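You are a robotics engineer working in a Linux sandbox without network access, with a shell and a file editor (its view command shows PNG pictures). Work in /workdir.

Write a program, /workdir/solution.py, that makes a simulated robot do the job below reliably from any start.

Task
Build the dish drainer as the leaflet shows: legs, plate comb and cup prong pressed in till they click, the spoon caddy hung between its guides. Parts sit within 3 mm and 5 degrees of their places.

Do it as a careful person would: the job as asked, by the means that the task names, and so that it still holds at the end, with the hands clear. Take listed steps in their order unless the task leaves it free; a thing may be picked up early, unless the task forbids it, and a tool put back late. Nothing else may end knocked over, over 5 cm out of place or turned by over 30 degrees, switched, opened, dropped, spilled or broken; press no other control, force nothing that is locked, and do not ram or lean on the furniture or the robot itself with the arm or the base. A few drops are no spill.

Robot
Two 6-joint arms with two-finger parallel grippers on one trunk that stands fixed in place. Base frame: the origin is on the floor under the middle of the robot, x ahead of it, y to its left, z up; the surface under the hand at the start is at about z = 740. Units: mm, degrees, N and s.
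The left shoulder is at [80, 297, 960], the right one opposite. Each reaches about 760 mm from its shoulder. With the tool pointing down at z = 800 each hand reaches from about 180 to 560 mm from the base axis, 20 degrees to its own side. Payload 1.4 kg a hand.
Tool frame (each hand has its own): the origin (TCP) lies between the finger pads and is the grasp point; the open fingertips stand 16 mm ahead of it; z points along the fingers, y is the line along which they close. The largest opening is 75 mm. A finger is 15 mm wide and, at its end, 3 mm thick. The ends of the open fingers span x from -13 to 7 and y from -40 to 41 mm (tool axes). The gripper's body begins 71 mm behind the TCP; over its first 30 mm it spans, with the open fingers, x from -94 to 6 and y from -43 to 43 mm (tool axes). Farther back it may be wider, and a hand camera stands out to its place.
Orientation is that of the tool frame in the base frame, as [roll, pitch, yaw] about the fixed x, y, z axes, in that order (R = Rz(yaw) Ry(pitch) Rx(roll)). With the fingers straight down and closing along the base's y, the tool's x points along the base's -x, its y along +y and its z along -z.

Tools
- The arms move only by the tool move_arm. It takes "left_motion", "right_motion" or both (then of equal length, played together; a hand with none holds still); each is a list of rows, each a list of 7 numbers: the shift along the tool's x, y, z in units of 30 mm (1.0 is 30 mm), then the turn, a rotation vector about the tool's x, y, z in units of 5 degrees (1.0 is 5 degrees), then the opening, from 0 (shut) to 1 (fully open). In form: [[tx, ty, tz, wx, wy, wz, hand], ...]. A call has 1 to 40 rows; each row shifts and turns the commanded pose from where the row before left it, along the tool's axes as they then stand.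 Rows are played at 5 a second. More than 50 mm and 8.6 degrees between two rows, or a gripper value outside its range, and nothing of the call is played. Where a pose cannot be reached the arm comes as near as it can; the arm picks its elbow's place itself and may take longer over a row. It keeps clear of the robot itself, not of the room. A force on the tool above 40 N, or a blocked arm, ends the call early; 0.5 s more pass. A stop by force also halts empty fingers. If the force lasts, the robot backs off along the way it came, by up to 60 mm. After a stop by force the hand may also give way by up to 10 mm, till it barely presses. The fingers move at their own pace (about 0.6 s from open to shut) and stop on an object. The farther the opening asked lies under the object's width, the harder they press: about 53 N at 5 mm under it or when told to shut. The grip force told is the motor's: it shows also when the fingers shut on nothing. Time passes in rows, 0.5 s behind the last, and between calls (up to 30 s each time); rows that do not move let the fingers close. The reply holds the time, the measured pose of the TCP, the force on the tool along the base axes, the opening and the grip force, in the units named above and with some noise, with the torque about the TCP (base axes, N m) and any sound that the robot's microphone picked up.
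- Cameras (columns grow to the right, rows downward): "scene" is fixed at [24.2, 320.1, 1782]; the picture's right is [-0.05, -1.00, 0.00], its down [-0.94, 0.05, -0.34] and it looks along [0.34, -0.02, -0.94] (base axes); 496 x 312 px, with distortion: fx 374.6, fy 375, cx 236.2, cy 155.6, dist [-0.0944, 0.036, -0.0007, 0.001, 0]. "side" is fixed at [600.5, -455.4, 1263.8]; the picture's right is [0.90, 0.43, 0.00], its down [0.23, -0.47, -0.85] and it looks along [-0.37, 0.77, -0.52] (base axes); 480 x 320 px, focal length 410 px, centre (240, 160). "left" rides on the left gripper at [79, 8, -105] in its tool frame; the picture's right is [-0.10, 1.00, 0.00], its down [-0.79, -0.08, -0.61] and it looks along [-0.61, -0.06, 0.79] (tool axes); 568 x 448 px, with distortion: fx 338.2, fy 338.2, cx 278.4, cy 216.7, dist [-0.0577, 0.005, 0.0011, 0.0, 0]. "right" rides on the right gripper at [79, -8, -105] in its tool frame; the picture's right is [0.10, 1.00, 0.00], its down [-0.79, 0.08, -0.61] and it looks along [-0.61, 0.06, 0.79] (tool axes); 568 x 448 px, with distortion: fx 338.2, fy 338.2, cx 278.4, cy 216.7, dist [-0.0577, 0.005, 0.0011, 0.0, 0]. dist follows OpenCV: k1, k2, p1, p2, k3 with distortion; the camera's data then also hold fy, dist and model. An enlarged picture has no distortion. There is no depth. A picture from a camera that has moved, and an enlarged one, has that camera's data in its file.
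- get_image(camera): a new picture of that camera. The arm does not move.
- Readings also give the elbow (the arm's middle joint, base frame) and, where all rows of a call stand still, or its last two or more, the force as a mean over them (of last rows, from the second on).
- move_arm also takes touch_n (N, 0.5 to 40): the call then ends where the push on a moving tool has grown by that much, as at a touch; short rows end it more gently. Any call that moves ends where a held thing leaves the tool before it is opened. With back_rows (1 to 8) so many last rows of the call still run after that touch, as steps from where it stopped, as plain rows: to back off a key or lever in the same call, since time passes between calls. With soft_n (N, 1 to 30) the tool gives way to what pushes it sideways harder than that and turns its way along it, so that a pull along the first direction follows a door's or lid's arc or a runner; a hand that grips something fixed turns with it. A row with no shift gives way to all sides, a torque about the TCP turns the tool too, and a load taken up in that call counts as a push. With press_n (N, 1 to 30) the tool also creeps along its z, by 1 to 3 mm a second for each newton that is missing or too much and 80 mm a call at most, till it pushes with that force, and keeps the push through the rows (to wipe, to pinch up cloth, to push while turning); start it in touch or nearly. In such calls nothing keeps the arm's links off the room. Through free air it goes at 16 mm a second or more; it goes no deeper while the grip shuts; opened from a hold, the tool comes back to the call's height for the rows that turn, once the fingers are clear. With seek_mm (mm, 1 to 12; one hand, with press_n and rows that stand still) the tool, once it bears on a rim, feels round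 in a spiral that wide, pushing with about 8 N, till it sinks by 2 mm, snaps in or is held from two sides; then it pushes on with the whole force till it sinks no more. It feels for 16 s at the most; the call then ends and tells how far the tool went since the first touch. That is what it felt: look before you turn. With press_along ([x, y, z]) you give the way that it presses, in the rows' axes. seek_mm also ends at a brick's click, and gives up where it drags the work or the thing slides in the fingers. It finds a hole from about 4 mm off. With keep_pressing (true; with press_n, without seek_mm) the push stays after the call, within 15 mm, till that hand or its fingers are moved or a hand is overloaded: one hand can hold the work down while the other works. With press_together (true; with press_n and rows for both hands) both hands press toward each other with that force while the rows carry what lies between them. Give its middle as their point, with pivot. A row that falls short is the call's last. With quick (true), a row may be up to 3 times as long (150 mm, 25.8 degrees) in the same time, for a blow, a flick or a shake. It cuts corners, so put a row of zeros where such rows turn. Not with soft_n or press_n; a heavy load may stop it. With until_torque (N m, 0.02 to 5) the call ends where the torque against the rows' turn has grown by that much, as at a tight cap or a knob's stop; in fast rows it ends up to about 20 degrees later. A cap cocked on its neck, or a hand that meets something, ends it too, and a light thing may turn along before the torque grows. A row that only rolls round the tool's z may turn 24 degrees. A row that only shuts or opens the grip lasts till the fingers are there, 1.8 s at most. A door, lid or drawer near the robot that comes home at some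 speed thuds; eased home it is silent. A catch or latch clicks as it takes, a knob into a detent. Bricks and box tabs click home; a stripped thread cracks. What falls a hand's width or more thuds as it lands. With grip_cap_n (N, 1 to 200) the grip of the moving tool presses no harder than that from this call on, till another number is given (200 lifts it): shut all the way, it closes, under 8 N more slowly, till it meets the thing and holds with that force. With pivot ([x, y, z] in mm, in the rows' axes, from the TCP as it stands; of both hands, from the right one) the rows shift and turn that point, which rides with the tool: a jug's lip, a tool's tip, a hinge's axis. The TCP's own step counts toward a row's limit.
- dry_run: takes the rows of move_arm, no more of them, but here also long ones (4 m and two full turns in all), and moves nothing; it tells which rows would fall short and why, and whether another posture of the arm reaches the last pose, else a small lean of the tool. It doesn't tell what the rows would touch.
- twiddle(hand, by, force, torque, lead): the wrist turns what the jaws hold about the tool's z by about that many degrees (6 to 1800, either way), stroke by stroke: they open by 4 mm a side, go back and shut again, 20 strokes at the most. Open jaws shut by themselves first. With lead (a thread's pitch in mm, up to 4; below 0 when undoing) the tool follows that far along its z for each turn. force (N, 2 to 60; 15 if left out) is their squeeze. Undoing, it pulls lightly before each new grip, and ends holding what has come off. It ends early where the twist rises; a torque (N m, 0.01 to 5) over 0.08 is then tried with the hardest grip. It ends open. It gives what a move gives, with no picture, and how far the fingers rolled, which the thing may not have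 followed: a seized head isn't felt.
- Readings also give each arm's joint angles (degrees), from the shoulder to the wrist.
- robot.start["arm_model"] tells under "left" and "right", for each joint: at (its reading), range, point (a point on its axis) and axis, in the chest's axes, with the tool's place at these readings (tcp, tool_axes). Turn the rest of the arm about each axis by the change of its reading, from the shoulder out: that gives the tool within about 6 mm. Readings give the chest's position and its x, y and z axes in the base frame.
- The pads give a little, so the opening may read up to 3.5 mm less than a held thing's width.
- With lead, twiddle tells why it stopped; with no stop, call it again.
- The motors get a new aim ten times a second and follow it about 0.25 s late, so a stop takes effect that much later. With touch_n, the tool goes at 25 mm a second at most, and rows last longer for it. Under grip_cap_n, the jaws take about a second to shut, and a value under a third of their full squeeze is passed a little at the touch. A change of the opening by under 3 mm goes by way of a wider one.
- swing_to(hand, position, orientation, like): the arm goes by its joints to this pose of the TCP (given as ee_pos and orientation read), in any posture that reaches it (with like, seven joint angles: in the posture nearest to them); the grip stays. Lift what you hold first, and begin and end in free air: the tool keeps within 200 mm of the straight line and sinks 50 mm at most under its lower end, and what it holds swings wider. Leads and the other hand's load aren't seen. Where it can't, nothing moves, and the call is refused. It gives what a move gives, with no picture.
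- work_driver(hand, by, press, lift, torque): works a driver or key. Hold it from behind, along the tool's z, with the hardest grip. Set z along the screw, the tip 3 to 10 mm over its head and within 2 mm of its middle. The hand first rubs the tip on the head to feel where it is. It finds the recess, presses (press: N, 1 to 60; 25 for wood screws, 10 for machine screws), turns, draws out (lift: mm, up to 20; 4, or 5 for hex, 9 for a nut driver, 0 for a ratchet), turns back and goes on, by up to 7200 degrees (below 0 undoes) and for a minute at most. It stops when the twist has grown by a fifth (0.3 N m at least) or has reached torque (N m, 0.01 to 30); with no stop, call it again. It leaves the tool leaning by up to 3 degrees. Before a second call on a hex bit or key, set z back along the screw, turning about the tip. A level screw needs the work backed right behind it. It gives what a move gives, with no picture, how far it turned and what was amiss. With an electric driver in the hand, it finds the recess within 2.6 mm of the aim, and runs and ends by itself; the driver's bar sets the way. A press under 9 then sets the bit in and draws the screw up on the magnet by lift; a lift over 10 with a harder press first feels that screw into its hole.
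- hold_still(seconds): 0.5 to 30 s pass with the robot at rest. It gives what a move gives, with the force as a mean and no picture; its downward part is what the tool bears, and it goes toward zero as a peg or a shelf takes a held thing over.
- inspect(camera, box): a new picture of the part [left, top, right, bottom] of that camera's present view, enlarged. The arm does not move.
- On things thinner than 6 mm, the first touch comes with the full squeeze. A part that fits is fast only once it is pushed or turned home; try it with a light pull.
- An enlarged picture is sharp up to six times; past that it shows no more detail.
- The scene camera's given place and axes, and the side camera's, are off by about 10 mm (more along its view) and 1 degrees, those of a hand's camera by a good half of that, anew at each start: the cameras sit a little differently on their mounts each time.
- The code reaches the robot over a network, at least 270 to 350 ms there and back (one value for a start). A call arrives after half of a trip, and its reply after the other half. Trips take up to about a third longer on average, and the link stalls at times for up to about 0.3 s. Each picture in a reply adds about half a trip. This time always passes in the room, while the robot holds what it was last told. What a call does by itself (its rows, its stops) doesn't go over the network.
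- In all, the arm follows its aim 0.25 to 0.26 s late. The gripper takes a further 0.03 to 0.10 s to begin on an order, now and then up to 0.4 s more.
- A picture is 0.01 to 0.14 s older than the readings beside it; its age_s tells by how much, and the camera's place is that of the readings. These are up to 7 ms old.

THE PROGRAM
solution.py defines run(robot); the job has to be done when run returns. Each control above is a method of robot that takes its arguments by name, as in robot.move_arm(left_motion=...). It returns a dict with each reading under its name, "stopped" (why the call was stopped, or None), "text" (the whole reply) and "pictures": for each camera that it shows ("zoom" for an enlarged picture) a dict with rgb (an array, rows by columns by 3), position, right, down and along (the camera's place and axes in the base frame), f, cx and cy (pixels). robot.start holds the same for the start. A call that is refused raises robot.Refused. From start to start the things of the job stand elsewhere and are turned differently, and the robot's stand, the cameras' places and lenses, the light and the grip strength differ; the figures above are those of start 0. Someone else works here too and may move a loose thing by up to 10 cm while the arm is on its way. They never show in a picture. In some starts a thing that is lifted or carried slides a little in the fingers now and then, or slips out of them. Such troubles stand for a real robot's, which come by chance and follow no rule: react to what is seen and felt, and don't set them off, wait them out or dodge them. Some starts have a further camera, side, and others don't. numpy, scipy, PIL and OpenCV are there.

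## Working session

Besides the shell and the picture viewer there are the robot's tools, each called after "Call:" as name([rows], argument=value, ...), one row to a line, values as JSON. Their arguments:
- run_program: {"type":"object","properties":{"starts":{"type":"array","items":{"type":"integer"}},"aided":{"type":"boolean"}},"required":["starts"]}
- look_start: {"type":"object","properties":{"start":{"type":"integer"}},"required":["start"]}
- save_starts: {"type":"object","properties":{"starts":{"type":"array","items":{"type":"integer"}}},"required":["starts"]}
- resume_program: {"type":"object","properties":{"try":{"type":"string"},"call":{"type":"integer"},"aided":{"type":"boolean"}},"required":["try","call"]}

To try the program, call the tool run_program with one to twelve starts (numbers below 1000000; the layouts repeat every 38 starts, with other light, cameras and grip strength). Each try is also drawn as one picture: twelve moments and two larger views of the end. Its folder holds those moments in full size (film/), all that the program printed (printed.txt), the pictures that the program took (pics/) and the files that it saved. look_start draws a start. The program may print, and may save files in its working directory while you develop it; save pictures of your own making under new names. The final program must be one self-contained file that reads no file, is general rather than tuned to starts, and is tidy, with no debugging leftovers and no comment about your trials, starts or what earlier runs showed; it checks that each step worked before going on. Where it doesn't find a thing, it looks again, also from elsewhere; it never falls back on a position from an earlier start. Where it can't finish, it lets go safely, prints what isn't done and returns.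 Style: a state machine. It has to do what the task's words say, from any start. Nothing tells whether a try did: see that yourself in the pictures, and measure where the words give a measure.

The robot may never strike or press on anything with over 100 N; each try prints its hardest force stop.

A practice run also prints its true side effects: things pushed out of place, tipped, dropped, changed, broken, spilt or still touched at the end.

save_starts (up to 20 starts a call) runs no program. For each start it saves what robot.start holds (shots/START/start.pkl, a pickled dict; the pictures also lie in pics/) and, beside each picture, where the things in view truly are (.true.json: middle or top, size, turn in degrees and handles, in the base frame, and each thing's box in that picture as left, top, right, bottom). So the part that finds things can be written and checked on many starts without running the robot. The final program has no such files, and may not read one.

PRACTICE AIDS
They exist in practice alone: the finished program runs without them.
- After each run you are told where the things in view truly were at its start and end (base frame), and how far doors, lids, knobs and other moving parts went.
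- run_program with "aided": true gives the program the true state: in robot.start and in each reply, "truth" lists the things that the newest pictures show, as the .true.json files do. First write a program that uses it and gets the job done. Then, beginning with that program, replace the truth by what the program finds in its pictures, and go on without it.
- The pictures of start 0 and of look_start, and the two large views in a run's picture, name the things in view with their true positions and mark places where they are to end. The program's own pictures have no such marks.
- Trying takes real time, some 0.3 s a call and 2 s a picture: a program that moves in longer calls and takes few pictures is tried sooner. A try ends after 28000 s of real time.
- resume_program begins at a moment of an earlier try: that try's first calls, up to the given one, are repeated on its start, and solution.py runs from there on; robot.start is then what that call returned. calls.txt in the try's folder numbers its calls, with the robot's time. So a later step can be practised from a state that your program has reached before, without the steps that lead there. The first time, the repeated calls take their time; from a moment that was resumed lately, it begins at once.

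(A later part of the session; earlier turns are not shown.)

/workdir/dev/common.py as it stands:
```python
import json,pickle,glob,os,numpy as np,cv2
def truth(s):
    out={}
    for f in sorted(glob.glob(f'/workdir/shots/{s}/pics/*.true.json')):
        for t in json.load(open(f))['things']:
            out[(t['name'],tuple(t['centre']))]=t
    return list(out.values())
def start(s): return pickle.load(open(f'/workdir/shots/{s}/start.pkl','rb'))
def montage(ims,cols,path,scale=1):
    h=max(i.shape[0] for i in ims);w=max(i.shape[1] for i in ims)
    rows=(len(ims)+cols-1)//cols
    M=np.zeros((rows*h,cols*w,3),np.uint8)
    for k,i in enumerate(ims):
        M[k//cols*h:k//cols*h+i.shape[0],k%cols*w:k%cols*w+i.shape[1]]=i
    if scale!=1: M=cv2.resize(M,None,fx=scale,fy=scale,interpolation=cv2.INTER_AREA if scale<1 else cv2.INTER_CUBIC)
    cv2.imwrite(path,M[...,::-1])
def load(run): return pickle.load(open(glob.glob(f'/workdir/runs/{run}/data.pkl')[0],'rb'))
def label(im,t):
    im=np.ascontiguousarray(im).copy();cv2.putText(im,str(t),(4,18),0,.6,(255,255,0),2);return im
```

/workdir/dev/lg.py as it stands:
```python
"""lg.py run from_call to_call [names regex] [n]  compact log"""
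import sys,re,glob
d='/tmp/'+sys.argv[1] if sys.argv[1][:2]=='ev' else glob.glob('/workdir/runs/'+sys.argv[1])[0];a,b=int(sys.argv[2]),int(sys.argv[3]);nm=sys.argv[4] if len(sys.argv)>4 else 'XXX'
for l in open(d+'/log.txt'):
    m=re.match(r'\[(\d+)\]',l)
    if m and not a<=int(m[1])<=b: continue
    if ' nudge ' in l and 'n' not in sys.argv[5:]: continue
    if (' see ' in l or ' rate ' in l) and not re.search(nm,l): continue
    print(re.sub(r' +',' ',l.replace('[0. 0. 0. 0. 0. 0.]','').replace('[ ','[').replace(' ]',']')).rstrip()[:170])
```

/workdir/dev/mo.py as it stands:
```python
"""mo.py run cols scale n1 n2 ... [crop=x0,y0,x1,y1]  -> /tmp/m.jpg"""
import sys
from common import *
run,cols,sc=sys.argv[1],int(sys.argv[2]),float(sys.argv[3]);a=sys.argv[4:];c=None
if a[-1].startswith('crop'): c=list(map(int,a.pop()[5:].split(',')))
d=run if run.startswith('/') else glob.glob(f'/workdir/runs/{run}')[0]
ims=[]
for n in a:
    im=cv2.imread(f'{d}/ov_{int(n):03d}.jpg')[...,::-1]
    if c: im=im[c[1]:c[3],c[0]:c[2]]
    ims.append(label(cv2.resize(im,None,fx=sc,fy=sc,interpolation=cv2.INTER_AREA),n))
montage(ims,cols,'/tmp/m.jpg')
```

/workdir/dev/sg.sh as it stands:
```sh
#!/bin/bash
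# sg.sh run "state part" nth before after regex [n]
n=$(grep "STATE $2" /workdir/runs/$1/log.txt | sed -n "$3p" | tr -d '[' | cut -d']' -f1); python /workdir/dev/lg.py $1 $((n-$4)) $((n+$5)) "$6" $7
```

Call:
run_program(starts=[69,70,71,72,73,74,75,78,79,80,85,86], aided=true)

```text
start 69: the program ran to its end; ended at 1079 s after 958 calls; force stops 0; side effects: none; picture: runs/023_start69/film.png
truly, at the start (base frame, mm): drainer drip pan middle [530.0, 116.0, 751.0], turned -9.0 degrees; drainer basket middle [564.0, 521.0, 772.0], turned 52.0 degrees; spoon caddy middle [500.0, -236.0, 782.0], turned -163.0 degrees; drainer leg middle [469.0, -85.0, 784.0], turned 84.0 degrees; drainer leg middle [462.0, -144.0, 784.0], turned 84.0 degrees; drainer leg middle [528.0, -91.0, 784.0], turned 84.0 degrees; drainer leg middle [522.0, -151.0, 784.0], turned 84.0 degrees; plate comb middle [614.0, -136.0, 771.0], turned -96.0 degrees; cup prong middle [600.0, -255.0, 787.0], turned 84.0 degrees; yellow parts tray middle [539.0, -173.0, 750.0], turned -96.0 degrees
truly, at the end (base frame, mm): drainer drip pan middle [535.0, 114.0, 751.0], turned -8.0 degrees; drainer basket middle [535.0, 114.0, 844.0], turned -8.0 degrees; spoon caddy middle [577.0, -4.0, 835.0], turned -8.0 degrees; drainer leg middle [659.0, 167.0, 787.0], turned 127.0 degrees; drainer leg middle [639.0, 28.0, 787.0], turned 111.0 degrees; drainer leg middle [432.0, 200.0, 787.0], turned 97.0 degrees; drainer leg middle [411.0, 62.0, 787.0], turned 112.0 degrees; plate comb middle [485.0, 122.0, 844.0], turned -8.0 degrees; cup prong middle [609.0, 104.0, 860.0], turned 150.0 degrees
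The dish drainer is built.
 leg:l(0)*8 leg:l(11)(1)*8*8 leg:l(1)*12*8 leg:r(1)*12*8 bas:l(6) com:r(10)(0)*4*8 pro:r_ pro:l(5)*12*8 cad:r_ cad:r(15)(6)(12)(0) | wall 1018 cpu 83

start 70: the program ran to its end; ended at 983 s after 860 calls; force stops 0; side effects: none; picture: runs/023_start70/film.png
truly, at the start (base frame, mm): drainer drip pan middle [413.0, 199.0, 751.0], turned -4.0 degrees; drainer basket middle [461.0, 563.0, 772.0], turned -170.0 degrees; spoon caddy middle [389.0, -206.0, 782.0], turned -93.0 degrees; drainer leg middle [363.0, -54.0, 784.0], turned 87.0 degrees; drainer leg middle [359.0, -114.0, 784.0], turned 87.0 degrees; drainer leg middle [423.0, -58.0, 784.0], turned 87.0 degrees; drainer leg middle [419.0, -118.0, 784.0], turned 87.0 degrees; plate comb middle [511.0, -98.0, 771.0], turned -93.0 degrees; cup prong middle [504.0, -217.0, 787.0], turned 87.0 degrees; yellow parts tray middle [438.0, -139.0, 750.0], turned -93.0 degrees
truly, at the end (base frame, mm): drainer drip pan middle [415.0, 199.0, 751.0], turned -4.0 degrees; drainer basket middle [415.0, 199.0, 844.0], turned 176.0 degrees; spoon caddy middle [364.0, 314.0, 835.0], turned 176.0 degrees; drainer leg middle [534.0, 261.0, 787.0], turned 130.0 degrees; drainer leg middle [305.0, 278.0, 787.0], turned 71.0 degrees; drainer leg middle [524.0, 121.0, 787.0], turned 116.0 degrees; drainer leg middle [295.0, 138.0, 787.0], turned 130.0 degrees; plate comb middle [465.0, 195.0, 844.0], turned -4.0 degrees; cup prong middle [340.0, 204.0, 860.0], turned 112.0 degrees
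approach: the comb is not where it was
The dish drainer is built.
 leg:l(1)*12*8 leg:l(1)*12*8 leg:l(1)*12*8 leg:r(2)*12*8 bas:l(1) com:r_ com:l! com:l(1)*4*8 pro:r(6)*12*8 cad:r_ cad:l(14)(2) | wall 916 cpu 85

start 71: the program ran to its end; ended at 844 s after 749 calls; force stops 0; side effects: none; picture: runs/023_start71/film.png
truly, at the start (base frame, mm): drainer drip pan middle [452.0, 183.0, 751.0], turned 168.0 degrees; drainer basket middle [449.0, 598.0, 772.0], turned -118.0 degrees; spoon caddy middle [416.0, -211.0, 782.0], turned -80.0 degrees; drainer leg middle [356.0, -69.0, 784.0], turned 100.0 degrees; drainer leg middle [366.0, -128.0, 784.0], turned 100.0 degrees; drainer leg middle [415.0, -58.0, 784.0], turned 100.0 degrees; drainer leg middle [426.0, -117.0, 784.0], turned 100.0 degrees; plate comb middle [520.0, -73.0, 771.0], turned 93.0 degrees; cup prong middle [531.0, -195.0, 787.0], turned 100.0 degrees; yellow parts tray middle [449.0, -134.0, 750.0], turned -80.0 degrees
truly, at the end (base frame, mm): drainer drip pan middle [454.0, 184.0, 751.0], turned 168.0 degrees; drainer basket middle [454.0, 184.0, 844.0], turned 168.0 degrees; spoon caddy middle [418.0, 305.0, 835.0], turned 168.0 degrees; drainer leg middle [581.0, 229.0, 787.0], turned 137.0 degrees; drainer leg middle [552.0, 92.0, 787.0], turned 123.0 degrees; drainer leg middle [355.0, 276.0, 787.0], turned 138.0 degrees; drainer leg middle [327.0, 139.0, 787.0], turned 139.0 degrees; plate comb middle [503.0, 174.0, 844.0], turned -12.0 degrees; cup prong middle [381.0, 199.0, 860.0], turned 104.0 degrees
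The dish drainer is built.
 leg:l(-0)*8*8 leg:l(1)*12*8 leg:l(1)*12*8 leg:r(2)*12*8 bas:l(0) com:l(0)*4*8 pro:r(5)*12*8 cad:r_ cad:l(15)(1) | wall 819 cpu 77

start 72: the program ran to its end; ended at 1473 s after 1585 calls; force stops 0; side effects: none; picture: runs/023_start72/film.png
truly, at the start (base frame, mm): drainer drip pan middle [450.0, 172.0, 751.0], turned 0.0 degrees; drainer basket middle [463.0, 447.0, 772.0], turned -24.0 degrees; spoon caddy middle [437.0, -246.0, 782.0], turned -2.0 degrees; drainer leg middle [430.0, -82.0, 784.0], turned 87.0 degrees; drainer leg middle [427.0, -141.0, 784.0], turned 87.0 degrees; drainer leg middle [490.0, -84.0, 784.0], turned 87.0 degrees; drainer leg middle [487.0, -144.0, 784.0], turned 87.0 degrees; plate comb middle [578.0, -123.0, 771.0], turned -93.0 degrees; cup prong middle [573.0, -243.0, 787.0], turned 87.0 degrees; yellow parts tray middle [506.0, -165.0, 750.0], turned -93.0 degrees
truly, at the end (base frame, mm): drainer drip pan middle [470.0, 205.0, 751.0], turned 5.0 degrees; drainer basket middle [470.0, 205.0, 844.0], turned 5.0 degrees; spoon caddy middle [540.0, 100.0, 835.0], turned 5.0 degrees; drainer leg middle [579.0, 284.0, 787.0], turned 125.0 degrees; drainer leg middle [349.0, 265.0, 787.0], turned 124.0 degrees; drainer leg middle [590.0, 145.0, 787.0], turned 124.0 degrees; drainer leg middle [361.0, 126.0, 787.0], turned 124.0 degrees; plate comb middle [420.0, 201.0, 844.0], turned 5.0 degrees; cup prong middle [544.0, 211.0, 861.0], turned 121.0 degrees
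approach: the basket is not where it was
press: stopped in row 4 (right hand): the arm was blocked; the commanded pose is now the measured one
seat: the basket is not where it was
seat: the caddy does not go in
The dish drainer is built.
 leg:l(1)*8*8 leg:l(1)*8*8 leg:r(15)(15)(14)(3)*12*8 leg:r(13)(2)*12*8 bas:l! bas:l(1) com:r(0)*4*8 pro:r(7)(6)! cad:r(15)(7)!(15)(7)(15)(7)(13)(6)(15)(7)(13)(7)(14)(6)(15)(7)(14)(6)(14)(7)(15)(7)!_ cad:l(15)(0) | wall 1567 cpu 120

start 73: the program ran to its end; ended at 926 s after 888 calls; force stops 0; side effects: none; picture: runs/023_start73/film.png
truly, at the start (base frame, mm): drainer drip pan middle [523.0, 184.0, 751.0], turned 147.0 degrees; drainer basket middle [571.0, 595.0, 772.0], turned 58.0 degrees; spoon caddy middle [520.0, -271.0, 782.0], turned 5.0 degrees; drainer leg middle [471.0, -109.0, 784.0], turned 91.0 degrees; drainer leg middle [472.0, -169.0, 784.0], turned 91.0 degrees; drainer leg middle [531.0, -108.0, 784.0], turned 91.0 degrees; drainer leg middle [532.0, -168.0, 784.0], turned 91.0 degrees; plate comb middle [622.0, -141.0, 771.0], turned -89.0 degrees; cup prong middle [624.0, -261.0, 787.0], turned 91.0 degrees; yellow parts tray middle [553.0, -187.0, 750.0], turned -89.0 degrees
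truly, at the end (base frame, mm): drainer drip pan middle [537.0, 188.0, 751.0], turned 146.0 degrees; drainer basket middle [538.0, 189.0, 844.0], turned -34.0 degrees; spoon caddy middle [526.0, 63.0, 835.0], turned -34.0 degrees; drainer leg middle [672.0, 182.0, 787.0], turned 116.0 degrees; drainer leg middle [593.0, 66.0, 787.0], turned 116.0 degrees; drainer leg middle [482.0, 311.0, 787.0], turned 131.0 degrees; drainer leg middle [403.0, 195.0, 787.0], turned 131.0 degrees; plate comb middle [496.0, 217.0, 844.0], turned -34.0 degrees; cup prong middle [600.0, 147.0, 860.0], turned 162.0 degrees
The dish drainer is built.
 leg:l(1)*8*8 leg:l(0)*12*8 leg:r(18)(2)*12*8 leg:r(15)(3)*12*8 bas:l(0) com:r_ com:l(-0)*4*8 pro:r_ pro:l(5)*12*8 cad:r(15)(1) | wall 878 cpu 82

start 74: the program ran to its end; ended at 1322 s after 1441 calls; force stops 0; side effects: none; picture: runs/023_start74/film.png
truly, at the start (base frame, mm): drainer drip pan middle [464.0, 159.0, 751.0], turned -96.0 degrees; drainer basket middle [425.0, 490.0, 772.0], turned -113.0 degrees; spoon caddy middle [419.0, -255.0, 782.0], turned -80.0 degrees; drainer leg middle [358.0, -114.0, 784.0], turned 100.0 degrees; drainer leg middle [369.0, -173.0, 784.0], turned 100.0 degrees; drainer leg middle [417.0, -103.0, 784.0], turned 100.0 degrees; drainer leg middle [428.0, -162.0, 784.0], turned 100.0 degrees; plate comb middle [512.0, -121.0, 771.0], turned -80.0 degrees; cup prong middle [523.0, -231.0, 787.0], turned 141.0 degrees; yellow parts tray middle [452.0, -178.0, 750.0], turned -80.0 degrees
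truly, at the end (base frame, mm): drainer drip pan middle [461.0, 168.0, 751.0], turned -93.0 degrees; drainer basket middle [461.0, 168.0, 844.0], turned 87.0 degrees; spoon caddy middle [419.0, -255.0, 782.0], turned -80.0 degrees; drainer leg middle [538.0, 279.0, 787.0], turned 146.0 degrees; drainer leg middle [524.0, 49.0, 787.0], turned 116.0 degrees; drainer leg middle [398.0, 287.0, 787.0], turned 146.0 degrees; drainer leg middle [384.0, 58.0, 787.0], turned 117.0 degrees; plate comb middle [512.0, -121.0, 771.0], turned -80.0 degrees; cup prong middle [523.0, -231.0, 787.0], turned 141.0 degrees
Not fitted: basket, comb, prong, caddy
 leg:l(11)(-1)*8*8 leg:l(1)*12*8 leg:l(1)*12*8 leg:r(1)*12*8 bas:l(3) bas:l(1) bas:l(2) bas:l(2) bas:l(4) bas:l(2) bas:l(2) bas:l(1) bas:l(1) bas:l(1) bas:l(1) bas:l(3) | wall 1298 cpu 129

start 75: the program ran to its end; ended at 1049 s after 952 calls; force stops 0; side effects: none; picture: runs/023_start75/film.png
truly, at the start (base frame, mm): drainer drip pan middle [516.0, 236.0, 751.0], turned 158.0 degrees; drainer basket middle [555.0, 589.0, 772.0], turned 121.0 degrees; spoon caddy middle [510.0, -240.0, 782.0], turned -173.0 degrees; drainer leg middle [469.0, -73.0, 784.0], turned 92.0 degrees; drainer leg middle [472.0, -133.0, 784.0], turned 92.0 degrees; drainer leg middle [529.0, -71.0, 784.0], turned 92.0 degrees; drainer leg middle [531.0, -131.0, 784.0], turned 92.0 degrees; plate comb middle [645.0, -108.0, 771.0], turned -89.0 degrees; cup prong middle [646.0, -227.0, 787.0], turned 11.0 degrees; yellow parts tray middle [552.0, -150.0, 750.0], turned -88.0 degrees
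truly, at the end (base frame, mm): drainer drip pan middle [526.0, 239.0, 751.0], turned 156.0 degrees; drainer basket middle [526.0, 238.0, 844.0], turned 156.0 degrees; spoon caddy middle [517.0, 364.0, 835.0], turned 156.0 degrees; drainer leg middle [660.0, 255.0, 787.0], turned 126.0 degrees; drainer leg middle [450.0, 350.0, 787.0], turned 140.0 degrees; drainer leg middle [602.0, 128.0, 787.0], turned 110.0 degrees; drainer leg middle [393.0, 222.0, 787.0], turned 127.0 degrees; plate comb middle [572.0, 218.0, 844.0], turned -24.0 degrees; cup prong middle [458.0, 269.0, 860.0], turned 64.0 degrees
The dish drainer is built.
 leg:l(0)*8*8 leg:l(1)*12*8 leg:l(1)*12*8 leg:r(14)(2)*8*8 bas:l(1) com:r_ com:l(-0)*4*8 pro:r_ pro:l(5)*12*8 cad:r_ cad:l(14)(-0) | wall 973 cpu 86

start 78: the program ran to its end; ended at 1108 s after 1038 calls; force stops 0; side effects: none; picture: runs/023_start78/film.png
truly, at the start (base frame, mm): drainer drip pan middle [465.0, 219.0, 751.0], turned 19.0 degrees; drainer basket middle [549.0, 592.0, 772.0], turned -159.0 degrees; spoon caddy middle [458.0, -234.0, 782.0], turned -96.0 degrees; drainer leg middle [440.0, -81.0, 784.0], turned 84.0 degrees; drainer leg middle [434.0, -141.0, 784.0], turned 84.0 degrees; drainer leg middle [500.0, -88.0, 784.0], turned 84.0 degrees; drainer leg middle [494.0, -147.0, 784.0], turned 84.0 degrees; plate comb middle [586.0, -132.0, 771.0], turned -96.0 degrees; cup prong middle [568.0, -235.0, 787.0], turned -151.0 degrees; yellow parts tray middle [511.0, -169.0, 750.0], turned -96.0 degrees
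truly, at the end (base frame, mm): drainer drip pan middle [469.0, 222.0, 751.0], turned 19.0 degrees; drainer basket middle [470.0, 222.0, 844.0], turned -161.0 degrees; spoon caddy middle [378.0, 307.0, 835.0], turned -161.0 degrees; drainer leg middle [555.0, 325.0, 787.0], turned 139.0 degrees; drainer leg middle [601.0, 193.0, 787.0], turned 124.0 degrees; drainer leg middle [338.0, 251.0, 787.0], turned 123.0 degrees; drainer leg middle [383.0, 118.0, 787.0], turned 123.0 degrees; plate comb middle [517.0, 238.0, 844.0], turned -161.0 degrees; cup prong middle [399.0, 197.0, 860.0], turned -117.0 degrees
approach: the basket is not where it was
The dish drainer is built.
 leg:l(14)(1)*12*8 leg:l(-0)*12*8 leg:r(14)(6)*8*8 leg:r(13)(2)*12*8 bas:l! bas:l(1) com:r_ com:l(-0)*4*8 pro:r(5)*12*8 cad:r_ cad:l(14)(5)(15)(3) | wall 1030 cpu 88

start 79: the program ran to its end; ended at 874 s after 836 calls; force stops 0; side effects: none; picture: runs/023_start79/film.png
truly, at the start (base frame, mm): drainer drip pan middle [530.0, 148.0, 751.0], turned -96.0 degrees; drainer basket middle [591.0, 546.0, 772.0], turned -27.0 degrees; spoon caddy middle [521.0, -227.0, 782.0], turned -89.0 degrees; drainer leg middle [485.0, -78.0, 784.0], turned 91.0 degrees; drainer leg middle [486.0, -138.0, 784.0], turned 91.0 degrees; drainer leg middle [545.0, -77.0, 784.0], turned 91.0 degrees; drainer leg middle [546.0, -137.0, 784.0], turned 91.0 degrees; plate comb middle [635.0, -111.0, 771.0], turned -89.0 degrees; cup prong middle [637.0, -231.0, 787.0], turned 91.0 degrees; yellow parts tray middle [566.0, -157.0, 750.0], turned -89.0 degrees
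truly, at the end (base frame, mm): drainer drip pan middle [536.0, 149.0, 751.0], turned -96.0 degrees; drainer basket middle [536.0, 149.0, 844.0], turned -96.0 degrees; spoon caddy middle [420.0, 102.0, 835.0], turned -96.0 degrees; drainer leg middle [617.0, 256.0, 787.0], turned 129.0 degrees; drainer leg middle [478.0, 270.0, 787.0], turned 129.0 degrees; drainer leg middle [594.0, 27.0, 787.0], turned 114.0 degrees; drainer leg middle [455.0, 41.0, 787.0], turned 114.0 degrees; plate comb middle [541.0, 199.0, 844.0], turned -96.0 degrees; cup prong middle [529.0, 75.0, 860.0], turned 100.0 degrees
The dish drainer is built.
 leg:l(0)*12*8 leg:l(1)*12*8 leg:l(1)*12*8 leg:r(1)*12*8 bas:l(2) com:r_ com:l(8)(9)(-0)*4*8 pro:r(6)*12*8 cad:r(15)(1) | wall 852 cpu 75

start 80: the program ran to its end; ended at 936 s after 821 calls; force stops 0; side effects: none; picture: runs/023_start80/film.png
truly, at the start (base frame, mm): drainer drip pan middle [459.0, 126.0, 751.0], turned -19.0 degrees; drainer basket middle [529.0, 464.0, 772.0], turned 161.0 degrees; spoon caddy middle [467.0, -315.0, 782.0], turned -122.0 degrees; drainer leg middle [404.0, -153.0, 784.0], turned 100.0 degrees; drainer leg middle [414.0, -212.0, 784.0], turned 100.0 degrees; drainer leg middle [463.0, -143.0, 784.0], turned 100.0 degrees; drainer leg middle [473.0, -202.0, 784.0], turned 100.0 degrees; plate comb middle [558.0, -162.0, 771.0], turned -80.0 degrees; cup prong middle [578.0, -280.0, 787.0], turned 100.0 degrees; yellow parts tray middle [497.0, -218.0, 750.0], turned -80.0 degrees
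truly, at the end (base frame, mm): drainer drip pan middle [460.0, 125.0, 751.0], turned -19.0 degrees; drainer basket middle [460.0, 125.0, 844.0], turned 161.0 degrees; spoon caddy middle [439.0, 250.0, 835.0], turned 161.0 degrees; drainer leg middle [591.0, 154.0, 787.0], turned 131.0 degrees; drainer leg middle [546.0, 22.0, 787.0], turned 116.0 degrees; drainer leg middle [374.0, 229.0, 787.0], turned 100.0 degrees; drainer leg middle [328.0, 97.0, 787.0], turned 146.0 degrees; plate comb middle [507.0, 109.0, 844.0], turned -19.0 degrees; cup prong middle [389.0, 149.0, 860.0], turned 171.0 degrees
The dish drainer is built.
 leg:l(0)*12*8 leg:l(14)(2)*12*8 leg:r(1)*12*8 leg:r(2)*12*8 bas:l(1) com:r(0)*4*8 pro:r(6)*15*8 cad:r_ cad:l(14)(1) | wall 873 cpu 71

start 85: the program ran to its end; ended at 1000 s after 912 calls; force stops 0; side effects: none; picture: runs/023_start85/film.png
truly, at the start (base frame, mm): drainer drip pan middle [544.0, 108.0, 751.0], turned -172.0 degrees; drainer basket middle [551.0, 493.0, 772.0], turned -76.0 degrees; spoon caddy middle [498.0, -284.0, 782.0], turned -93.0 degrees; drainer leg middle [471.0, -133.0, 784.0], turned 87.0 degrees; drainer leg middle [468.0, -193.0, 784.0], turned 87.0 degrees; drainer leg middle [531.0, -136.0, 784.0], turned 87.0 degrees; drainer leg middle [528.0, -196.0, 784.0], turned 87.0 degrees; plate comb middle [619.0, -175.0, 771.0], turned -93.0 degrees; cup prong middle [623.0, -287.0, 787.0], turned -110.0 degrees; yellow parts tray middle [547.0, -217.0, 750.0], turned -93.0 degrees
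truly, at the end (base frame, mm): drainer drip pan middle [554.0, 106.0, 751.0], turned -172.0 degrees; drainer basket middle [555.0, 106.0, 844.0], turned -172.0 degrees; spoon caddy middle [481.0, 208.0, 835.0], turned -172.0 degrees; drainer leg middle [659.0, 191.0, 787.0], turned 128.0 degrees; drainer leg middle [678.0, 53.0, 787.0], turned 112.0 degrees; drainer leg middle [431.0, 160.0, 787.0], turned 128.0 degrees; drainer leg middle [450.0, 22.0, 787.0], turned 115.0 degrees; plate comb middle [604.0, 113.0, 844.0], turned 8.0 degrees; cup prong middle [480.0, 96.0, 860.0], turned -90.0 degrees
approach: the comb is not where it was
The dish drainer is built.
 leg:l(1)*12*8 leg:l(1)*8 leg:r(15)(3)*12*8 leg:r(2)*12*8 bas:l(1) com:r! com:r_ com:l(-0)*4*8 pro:r(6)*12*8 cad:r_ cad:l(14)(1) | wall 912 cpu 77

start 86: the program ran to its end; ended at 756 s after 706 calls; force stops 0; side effects: none; picture: runs/023_start86/film.png
truly, at the start (base frame, mm): drainer drip pan middle [529.0, 318.0, 751.0], turned -173.0 degrees; drainer basket middle [517.0, 689.0, 772.0], turned -2.0 degrees; spoon caddy middle [506.0, -74.0, 782.0], turned -82.0 degrees; drainer leg middle [451.0, 70.0, 784.0], turned 98.0 degrees; drainer leg middle [459.0, 10.0, 784.0], turned 98.0 degrees; drainer leg middle [511.0, 78.0, 784.0], turned 98.0 degrees; drainer leg middle [519.0, 18.0, 784.0], turned 98.0 degrees; plate comb middle [616.0, 64.0, 771.0], turned -55.0 degrees; cup prong middle [621.0, -63.0, 787.0], turned 98.0 degrees; yellow parts tray middle [541.0, 1.0, 750.0], turned -82.0 degrees
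truly, at the end (base frame, mm): drainer drip pan middle [533.0, 318.0, 751.0], turned -173.0 degrees; drainer basket middle [533.0, 318.0, 844.0], turned 7.0 degrees; spoon caddy middle [606.0, 215.0, 835.0], turned 7.0 degrees; drainer leg middle [639.0, 401.0, 787.0], turned 127.0 degrees; drainer leg middle [656.0, 262.0, 787.0], turned 127.0 degrees; drainer leg middle [411.0, 374.0, 787.0], turned 142.0 degrees; drainer leg middle [427.0, 235.0, 787.0], turned 127.0 degrees; plate comb middle [483.0, 313.0, 844.0], turned 7.0 degrees; cup prong middle [608.0, 327.0, 861.0], turned 74.0 degrees
The dish drainer is built.
 leg:l(2)*12*8 leg:l(1)*12*8 leg:l(1)*12*8 leg:l(0)*12*8 bas:l(-0) com:l(0)*4*8 pro:l(6)*12*8 cad:l(14)(-0) | wall 766 cpu 69
```

```bash
cd /workdir/dev; ./sg.sh 023_start74 "release basket" 2 22 8 'basket|pan' | cut -c1-140; ./sg.sh 023_start74 "release basket" 8 6 8 'basket|pan' | cut -c1-140; grep -E "see scene (pan|basket|tray)" ../runs/023_start74/log.txt | head -8 | cut -c1-140;  grep -E "FIND" ../runs/023_start74/log.txt | head -4
```

```text
[317] see scene basket* ok 0.66/946 [-0.2 -0.2 0.1 -0. 0. 0.] T [-0.1 -3.7 -0.4]
[317] see scene pan ok 0.40/113 0.40/113 [0.1 0.7 0. 0. 0. 0.1] T [-5.4 -2.8 -0.6]
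[319] see left basket* ok 0.63/463 0.56/463 T [-1.3 -3.4 0.5]
[319] see left pan ok 0.74/64 0.74/65 [-0.2 0.3 -0. 0. 0. -0.] T [-5.5 -2.9 -0.6]
[320] see scene basket* ok 0.65/951 [-0. 0. 0. 0. 0. 0.] T [-1.1 -3.4 0.5]
[320] see scene pan ok 0.40/110 0.41/110 [0.1 0.2 -0. 0. 0. 0.] T [-5.7 -2.7 -0.6]
[324] lower True 1.5 miss [0.5 0.9 -0.3] max 1.54 rot [-0.5 0.1 0.3] F [-0.2 -0.1 -1.] h 22.34
[325] see left basket* ok 0.64/463 0.57/465 T [-1.2 -4.9 -0.3]
[325] see left pan ok 0.75/70 0.75/70 [-1.6 0.2 0.2 -0. 0. -0.2] T [-6.1 -3.8 -0.6]
[326] see scene basket* ok 0.64/965 [0.9 -0.3 -0.1 -0. -0.1 0.1] T [-0.8 -3.6 -0.7]
[326] see scene pan ok 0.40/106 0.40/106 [0.4 0.2 -0. 0. 0. 0.2] T [-5.9 -2.5 -0.6]
[331] lower True 0.6 miss [0.5 -0.5 0.3] max 0.84 rot [-0.2 -0. -0.] F [-0.3 -0.9 -1.4] h 14.69
[338] lower False None miss [-3.6 0.4 -4.] max 3.81 rot [-0.1 0.7 0.1] F [2.1 -0.1 4.3] h 1.12
[339] see left basket* ok 0.66/463 0.58/462 T [-1.5 -2.9 -0.6]
[339] see left pan ok 0.75/70 0.75/70 [0.7 -0.4 0. -0. -0.1 -0.2] T [-5.6 -2.1 -0.6]
[339] STATE release basket t=605
[339] height 0.96
[340] push 1 miss [-0.2 0.2 -0.1] F [-1.3 -0.6 -1.9]
[341] width 15.7 [-0.4 -0.1 -0.1]
[343] see left pan ok 0.73/55 [-0.5 1.3 -0.1 0.1 0. -0.2] T [-6.1 -2.3 -0.6]
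[343] see left basket ok 0.51/720 0.51/721 [-0.1 0.5 -0.4 -0. -0.1 0.1] T [-1.6 -3.1 -1.]
[344] see scene basket ok 0.66/1026 0.66/1026 [-0.5 -0.6 0.1 -0.1 0.1 0.] T [-1. -3.5 -0.9]
[344] see scene pan ok 0.42/107 0.42/107 [-0. -0.1 -0. 0. 0. 0.1] T [-5.6 -2.9 -0.6]
[344] STATE choose basket t=613
[344] PLAN basket left 2.28 lean 10.0 [133.2 0. 49.] w 3.5 True [460.1 157.1 811.4]
[344] STATE approach basket t=613
[346] see left pan ok 0.75/55 [-0.3 0. 0.1 -0. 0. -0.] T [-5.7 -2.9 -0.6]
[346] see left basket ok 0.60/713 0.60/715 [0.1 -0.3 -0. -0.1 -0. 0.] T [-1. -3.6 -0.9]
[646] lower False None miss [-2.9 -0.4 -4.3] max 3.2 rot [0.2 0.4 0.1] F [1.2 -0.4 4.5] h 1.18
[647] see left basket* ok 0.65/458 0.57/459 T [-0.7 -2.9 -0.3]
[647] see left pan ok 0.74/69 0.74/69 [0.6 -0.3 0. -0. -0. -0.1] T [-5.7 -3. -0.5]
[647] STATE release basket t=1032
[647] height 1.15
[648] push 1 miss [-0.1 -0.1 -0.2] F [-0.3 -0.4 0.8]
[649] width 15.7 [-0.1 0.1 -0.2]
[651] see left pan ok 0.72/55 [1.3 0.4 -0.3 0. -0.1 -0.] T [-5.8 -2.5 -0.5]
[651] see left basket ok 0.51/729 0.51/729 [-1.1 -0.8 -0. -0.3 0. 0.1] T [-1.3 -2.8 -0.7]
[652] see scene basket ok 0.65/1033 0.65/1033 [-0.8 -0.3 0.1 -0. 0.1 -0.1] T [-1.1 -3.5 -0.7]
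[652] see scene pan ok 0.44/108 0.45/107 [0. -0. -0. 0. 0. 0.1] T [-5.6 -3.3 -0.5]
[652] STATE choose basket t=1040
[652] PLAN basket left 2.21 lean 10.0 [133.2 0. 49.] w 3.5 True [457.4 161.7 811.5]
[652] STATE approach basket t=1040
[654] see left pan ok 0.75/54 [-1. 0.2 0.2 -0. 0.1 -0.1] T [-5.7 -3.5 -0.5]
[654] see left basket ok 0.59/714 0.59/716 [-0.3 -0. 0.2 -0.1 -0. -0.] T [-1.1 -3.6 -0.6]
[262]    see scene basket* ok 0.60/629 [-0.3  1.1 -0.4  0.1 -0.2 -0. ] T [-0.2 -3.3  0.8]
[262]    see scene pan ok 0.48/99 0.50/97 [-1.8  0.8 -0.1  0.  -0.  -0.7] T [-2.7 -4.2 -0.6]
[265]    see scene basket* ok 0.62/634 [ 0.3  0.1  0.1  0.  -0.1  0. ] T [-0.3 -3.2  1.2]
[265]    see scene pan ok 0.49/55 [-0.7 -0.9  0.   0.  -0.  -0.3] T [-1.9 -5.  -0.6]
[268]    see scene basket* ok 0.62/626 [-0.1  0.2  0.   0.  -0.1 -0. ] T [-1.1 -3.5  0.7]
[268]    see scene pan ok 0.44/48 [-0.  -0.3  0.  -0.  -0.  -0.1] T [-1.7 -5.  -0.6]
[275]    see scene basket* ok 0.62/630 [ 0.3  0.2 -0.1  0.  -0.1  0.1] T [-0.8 -3.9  0.4]
[275]    see scene pan ok 0.45/62 0.44/63 [-0.3  0.   0.   0.  -0.  -0.1] T [-1.8 -5.3 -0.6]
[4] FIND scene tray True [ 466.6 -183.5  750. ] 0.01
[5] FIND scene leaflet True [694.1 209.9 872.5] 0.02
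[6] FIND scene basket True [420.4 487.8 772. ] 0.0
[7] FIND scene pan True [462.7 158.  751. ] 0.01
```

```bash
cd /workdir/dev; python lg.py 023_start74 262 316 'pan' | grep -E "pan|lower|release" | cut -c1-140; python mo.py 023_start74 2 0.6 274 275 339 344
```

```text
[262] see scene pan ok 0.48/99 0.50/97 [-1.8 0.8 -0.1 0. -0. -0.7] T [-2.7 -4.2 -0.6]
[265] see scene pan ok 0.49/55 [-0.7 -0.9 0. 0. -0. -0.3] T [-1.9 -5. -0.6]
[268] see scene pan ok 0.44/48 [-0. -0.3 0. -0. -0. -0.1] T [-1.7 -5. -0.6]
[273] lower True 1.5 miss [-0.6 0.1 0.9] max 0.65 rot [-0.2 -0.7 0.] F [-0.8 0.9 -2.4] h 21.27
[275] see scene pan ok 0.45/62 0.44/63 [-0.3 0. 0. 0. -0. -0.1] T [-1.8 -5.3 -0.6]
[283] lower True 0.6 miss [-0.1 0.3 0.7] max 0.31 rot [0.1 0.1 0.] F [2.5 0.4 -1.7] h 14.1
[291] lower False None miss [0.3 -0.4 -5.3] max 1.87 rot [0.5 0.4 -0.6] F [0.4 2.7 4.3] h 2.87
[292] STATE release basket t=536
[297] see scene pan ok 0.44/82 0.43/83 [0.2 0.6 0. 0. -0. -0.3] T [-2.3 -5.3 -0.5]
[299] see left pan ?? 0.37/58 T [-2.3 -5.3 -0.5]
[301] see left pan ok 0.54/68 0.71/63 [1.4 2.8 -0.1 0. 0. 1.4] T [-4.7 -3.7 -0.5]
[303] see left pan ok 0.71/73 0.74/72 [1.1 -0.2 0.1 -0.1 -0.2 0.3] T [-4.2 -3.6 -0.6]
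[308] lower True 1.2 miss [-0.1 0.5 -0.6] max 0.49 rot [-0.1 0.1 -0.4] F [-0.1 1. 1.1] h
[311] see left pan ok 0.58/58 [-0.9 -0.1 0.2 0. 0.1 0.4] T [-3.8 -5. -0.6]
[313] see left pan ok 0.67/41 [-0.6 -0.3 0.3 -0. 0.1 0.1] T [-3.7 -5. -0.6]
[314] see scene pan ok 0.42/133 0.47/130 [2.3 2. 0. 0. -0. 0.1] T [-5. -3.4 -0.6]
[316] see left pan ok 0.75/65 0.70/46 [1.7 -0.1 -0.3 0. -0.1 -0.] T [-4.6 -2.8 -0.6]
```

View /tmp/m.jpg

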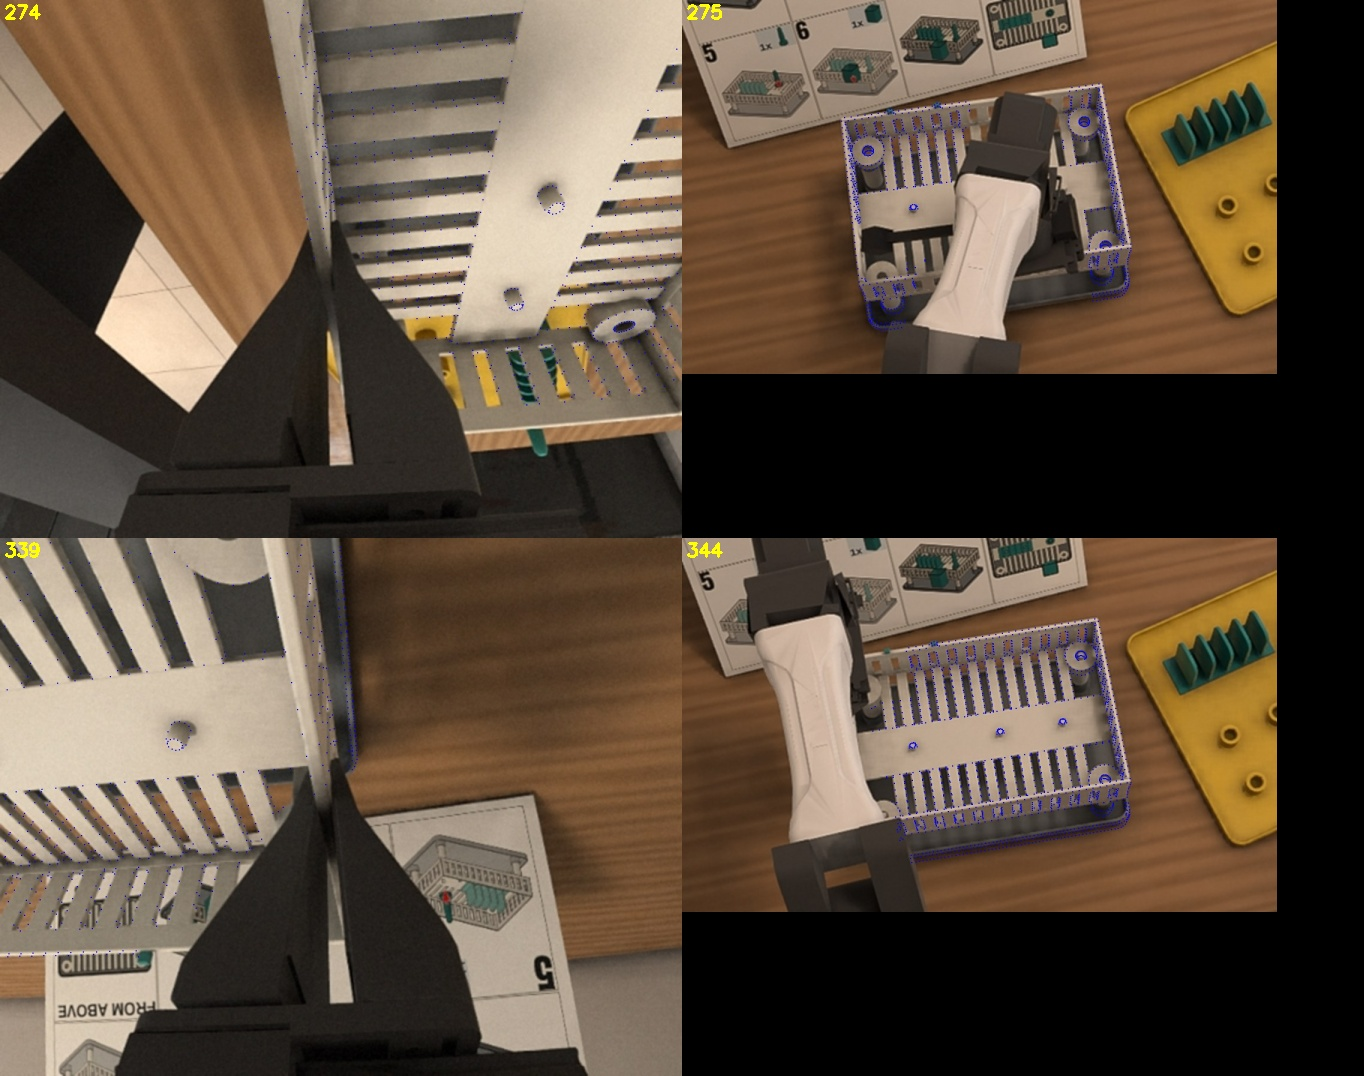

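```bash
cd /workdir/dev; ./sg.sh 023_start72 "seat leg" 3 3 45 'leg\*|pan' | cut -c1-130; ./sg.sh 023_start72 "press prong" 1 10 18 'prong|basket' | cut -c1-130; ./sg.sh 023_start72 "seat caddy" 2 0 32 'caddy|basket' | cut -c1-130
```

```text
[146] see right leg* ok 0.65/78 0.58/78 [0.1 0.5 -0.1 -0.4 -0.3 -0.] T [-18.4 -17.7 1.]
[146] see right pan ok 0.43/208 0.43/207 [0.2 0. 0.1 0. -0. 0.] T [-18.5 -16.9 -0.2]
[146] STATE carry leg t=308
[146] PLAN leg right 0.28 lean 35.67 [-0.5 0.9 46.7] w 18 True [316.3 225.8 747.9]
[148] see right leg* ok 0.59/78 0.51/78 [0. -0. -0. -0. -0. -0.] T [-15.6 -17. 5.6]
[148] see right pan ok 0.55/156 0.55/155 [-0.2 -1.6 -0.2 -0. 0.1 -0.2] T [-18.6 -17.2 -0.2]
[148] STATE seat leg t=314
[150] see right leg* ok 0.64/78 0.57/78 [0. -0. 0. 0. 0. -0.] T [-16.6 -17.5 1.7]
[150] see right pan ok 0.54/206 0.54/206 [0.5 -0.2 -0.1 -0. 0. -0.] T [-18.6 -17.3 -0.2]
[152] see right leg* ok 0.69/78 0.61/78 T [-17.7 -16.9 1.8]
[152] see right pan ok 0.48/209 0.48/209 [0.1 -0. 0. 0. 0. -0.] T [-18.6 -17.3 -0.2]
[155] lower True 1.5 miss [0.7 1.2 1.2] max 1.38 rot [0.4 -0. 0.] F [0.5 -0.3 0.] h 20.81
[156] see right leg* ok 0.71/64 0.64/64 T [-18.4 -16.5 1.3]
[156] see right pan ok 0.47/117 0.39/117 [0.2 0.2 0.1 0. 0. -0.] T [-18.6 -17.3 -0.2]
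[159] lower True 0.6 miss [0. -0.8 -0.] max 0.78 rot [0.2 -0.1 0.2] F [-1.1 -2.1 -1.1] h 15.51
[163] lower False None miss [-2.4 -3.8 -18.7] max 4.53 rot [-0.6 0.3 0.3] F [-0.5 -0.4 2.4] h 14.66
[164] see right leg* ok 0.67/78 0.59/78 T [-17.5 -17.2 1.1]
[164] see right pan ok 0.46/194 0.46/194 [0.4 1.1 0.2 0. 0.1 -0.6] T [-19.2 -17.3 -0.2]
[167] see right leg* ok 0.66/78 0.58/78 T [-16.5 -17.2 1.1]
[167] see right pan ok 0.49/213 0.49/213 [0.2 0.3 0. 0. -0. -0.] T [-19.1 -17.1 -0.2]
[172] lower True 1.5 miss [0.1 0.8 1.] max 0.85 rot [0.2 -0.2 -0.1] F [-1. -4.5 -0.1] h 20.95
[173] see right leg* ok 0.69/64 0.62/63 T [-18.4 -16.9 0.4]
[173] see right pan ok 0.45/121 0.37/119 [-0.2 0. -0.2 0. 0. -0.] T [-19.1 -17.1 -0.2]
[177] lower True 0.6 miss [0.1 -0.4 0.4] max 0.4 rot [0.4 0.1 0.2] F [-0.4 -0.9 -0.1] h 15.05
[180] lower False None miss [-2.7 -3.8 -18.8] max 4.69 rot [-0.6 0.7 0.3] F [1.1 3. 2.3] h 14.83
[181] see right leg* ok 0.68/78 0.60/78 T [-18.2 -16.8 1.2]
[181] see right pan ok 0.48/197 0.48/198 [0.1 1.3 0.2 0. 0. -0.4] T [-18.9 -17.9 -0.2]
[184] see right leg* ok 0.66/78 0.58/78 T [-17.9 -17.2 0.8]
[184] see right pan ok 0.47/210 0.48/210 [0.1 0.2 -0. 0. -0. -0.] T [-18.8 -17.7 -0.2]
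[188] lower True 1.5 miss [0.1 0.8 0.5] max 0.8 rot [-0.3 0.1 0.] F [0.1 1.3 0.9] h 21.52
[189] see right leg* ok 0.70/64 0.62/63 T [-17.9 -16.8 2.]
[189] see right pan ok 0.46/118 0.39/119 [0.3 0.9 0.6 0.1 -0. -0.1] T [-18.8 -17.3 -0.2]
[453] lower True 0.6 miss [0.2 -0.5 -0.9] max 0.5 rot [-0.2 0.2 -0.1] F [-1.1 -0.9 0.] h 11.44
[459] lower False None miss [-1.5 -3.1 -10.3] max 3.47 rot [-0.8 0.9 -0.3] F [-1.6 -1.6 3.3] h 6.29
[460] see right basket ok 0.40/204 0.40/204 [0.5 1.5 0.1 0.1 -0. 0.4] T [-17.2 -18.6 0.9]
[460] STATE press prong t=813
[461] push 4 miss [-1.2 -1.9 -6.2] F [-3.1 -2.3 2.6]
[462] EXTRA {'stopped': 'stopped in row 4 (right hand): the arm was blocked; the commanded pose is now the measured one'}
[463] SETBACK stopped in row 4 (right hand): the arm was blocked; the commanded pose is now the measured one
[464] EXTRA {'stopped': 'stopped in row 6 (right hand): the arm was blocked; the commanded pose is now the measured one', 'heard':
[465] SETBACK stopped in row 6 (right hand): the arm was blocked; the commanded pose is now the measured one
[466] EXTRA {'stopped': 'stopped in row 4 (right hand): the arm was blocked; the commanded pose is now the measured one'}
[467] SETBACK stopped in row 4 (right hand): the arm was blocked; the commanded pose is now the measured one
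[467] STATE recover prong t=828
[467] STATE release prong t=828
[467] height -0.09
[468] push 1 miss [0.7 -0.1 0.3] F [-1.6 -1. -0.2] snap
[469] width 29.6 [-2. -1.8 0.3]
[471] see right basket ok 0.57/264 0.58/264 [2.6 2.1 0.4 0.1 -0.2 -0.] T [-19.4 -19.1 0.9]
[471] see right prong ok 0.69/47 [0.6 -0.2 -0.2 -0. 0.2 0.2] T [-17.6 -20.2 -0.1]
[471] STATE choose prong t=835
[471] PLAN caddy right 7.28 lean 40.0 [-5. -23.5 67.] w 2.5 True [494.2 48.8 797.8]
[471] STATE approach caddy t=835
[521] see right caddy* ok 0.67/145 0.59/145 T [-15.9 -19.1 0.6]
[521] see right basket ok 0.48/184 0.49/184 [0.6 -0.3 -0.6 -0.1 -0. -0.1] T [-18. -19.5 0.8]
[521] STATE seat caddy t=917
[523] see right caddy* ok 0.68/145 0.61/144 T [-16.5 -18.3 0.2]
[523] see right basket ok 0.42/193 0.36/188 [-0.6 0.4 -0.3 -0. 0. 0.1] T [-18.2 -19.5 0.7]
[525] see right caddy* ok 0.63/145 0.57/144 T [-15.3 -20. 1.3]
[525] see right basket ok 0.40/163 0.34/163 [1. -0.5 0.2 -0. -0. -0.1] T [-18.1 -19.6 0.7]
[528] lower True 1.5 miss [-0.3 0.6 -0.1] max 0.7 rot [0.3 -0.4 -0.1] F [0.8 0.2 0.5] h 26.28
[529] see right caddy* ok 0.67/128 0.62/128 T [-17.2 -18.5 -0.4]
[529] see right basket ?? 0.36/124 0.31/125 T [-18.1 -19.7 0.6]
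[535] lower True 1.6 miss [0.1 -0.2 -0.9] max 0.26 rot [0.1 0.1 0.1] F [0.1 -1.2 0.1] h 20.41
[538] lower True None miss [-0.5 -1.7 -0.9] max 1.82 rot [-0.1 0.4 0.2] F [0.1 -0.2 0.4] h 15.02
[539] see right caddy* ok 0.65/114 0.58/115 T [-16.8 -18.1 0.2]
[539] see right basket ?? 0.34/115 0.28/117 T [-18.1 -19.6 0.6]
[545] lower True 0.6 miss [-0.8 0.4 0.2] max 0.93 rot [0.2 0.3 0.4] F [-0.8 -0.8 0.4] h 7.4
[549] lower False None miss [-4.3 -4.7 -10.] max 6.39 rot [-1. 1.4 0.3] F [-0.1 0.2 4.9] h 6.54
[550] see right caddy* ok 0.58/128 0.54/127 T [-16.7 -18.7 -0.]
[550] see right basket ?? 0.38/145 0.39/147 T [-20.1 -21.6 0.6]
[553] see right caddy* ok 0.62/145 0.56/145 T [-14. -20.8 0.7]
[553] see right basket ?? 0.33/156 0.34/169 T [-20.8 -19.9 0.7]
```

```bash
cd /workdir/dev; python mo.py 023_start72 3 0.45 156 164 173 529 539 550; python lg.py 023_start72 157 163 XX n | cut -c1-130;  python lg.py 023_start72 540 549 XX n | cut -c1-130
```

```text
[157] nudge [0.5 0.8 -2.9 0.1 0. -0.] went [-0.2 0.2 -3.9] F [-2.7 -4.7 0.6]
[158] nudge [0.6 0.7 0. 0.2 -0. -0.1] went [-1.2 0.9 -1.6] F [-2.3 -5.5 0.5]
[159] nudge [1.3 0.2 0.3 0.2 -0. -0.1] went [2.4 1.1 0.6] F [-1.1 -2.1 -1.1]
[159] lower True 0.6 miss [0. -0.8 -0.] max 0.78 rot [0.2 -0.1 0.2] F [-1.1 -2.1 -1.1] h 15.51
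[160] nudge [0. 0. -3.5 0. 0. 0.] went [0.6 0.1 -1.1] F [-0.5 -1.6 0.8]
[161] nudge [0. 0. -3.5 0. 0. 0.] went [-0. 0.1 -0.2] F [-0.7 -2. 2.]
[162] nudge [0. 0. -3.5 0. 0. 0.] went [0.5 1. 0.] F [-0.5 -1. 2.1]
[163] nudge [0. 0. -3.5 0. 0. 0.] went [1.4 1.9 0.4] F [-0.5 -0.4 2.4]
[163] lower False None miss [-2.4 -3.8 -18.7] max 4.53 rot [-0.6 0.3 0.3] F [-0.5 -0.4 2.4] h 14.66
[540] nudge [-0.4 0. -3.5 -0. 0.1 0.1] went [1.8 -2.1 -3.2] F [-3.4 -4. -1.2]
[541] nudge [-1.4 1.2 0. 0. 0.1 0.3] went [-1.5 1.6 -1.9] F [-1.1 -2.7 -0.1]
[542] nudge [-0.5 0.3 -1.2 0. 0. 0.2] went [0.1 -0.1 -2.4] F [-3.7 -4.4 -1.7]
[543] nudge [-0.6 0.4 0.2 0. 0.1 0.2] went [-0.1 0.3 0.2] F [-1.7 -3.2 -0.3]
[544] nudge [-0.5 0.2 0. 0. 0.1 0.2] went [-0.2 -0. -0.] F [0.2 -1. 0.1]
[545] nudge [-0.4 0.2 0.1 0. 0.1 0.2] went [-0. 0. -0.1] F [-0.8 -0.8 0.4]
[545] lower True 0.6 miss [-0.8 0.4 0.2] max 0.93 rot [0.2 0.3 0.4] F [-0.8 -0.8 0.4] h 7.4
[546] nudge [0. 0. -3.5 0. 0. 0.] went [0.2 0.6 -1.] F [0.5 1. 1.2]
[547] nudge [0. 0. -3.5 0. 0. 0.] went [0.8 0.5 0.2] F [3.1 1.2 3.1]
[548] nudge [0. 0. -3.5 0. 0. 0.] went [0.5 0.7 -0.6] F [1.4 0.4 3.7]
[549] nudge [0. 0. -3.5 0. 0. 0.] went [1.9 2. 0.1] F [-0.1 0.2 4.9]
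[549] lower False None miss [-4.3 -4.7 -10.] max 6.39 rot [-1. 1.4 0.3] F [-0.1 0.2 4.9] h 6.54
```

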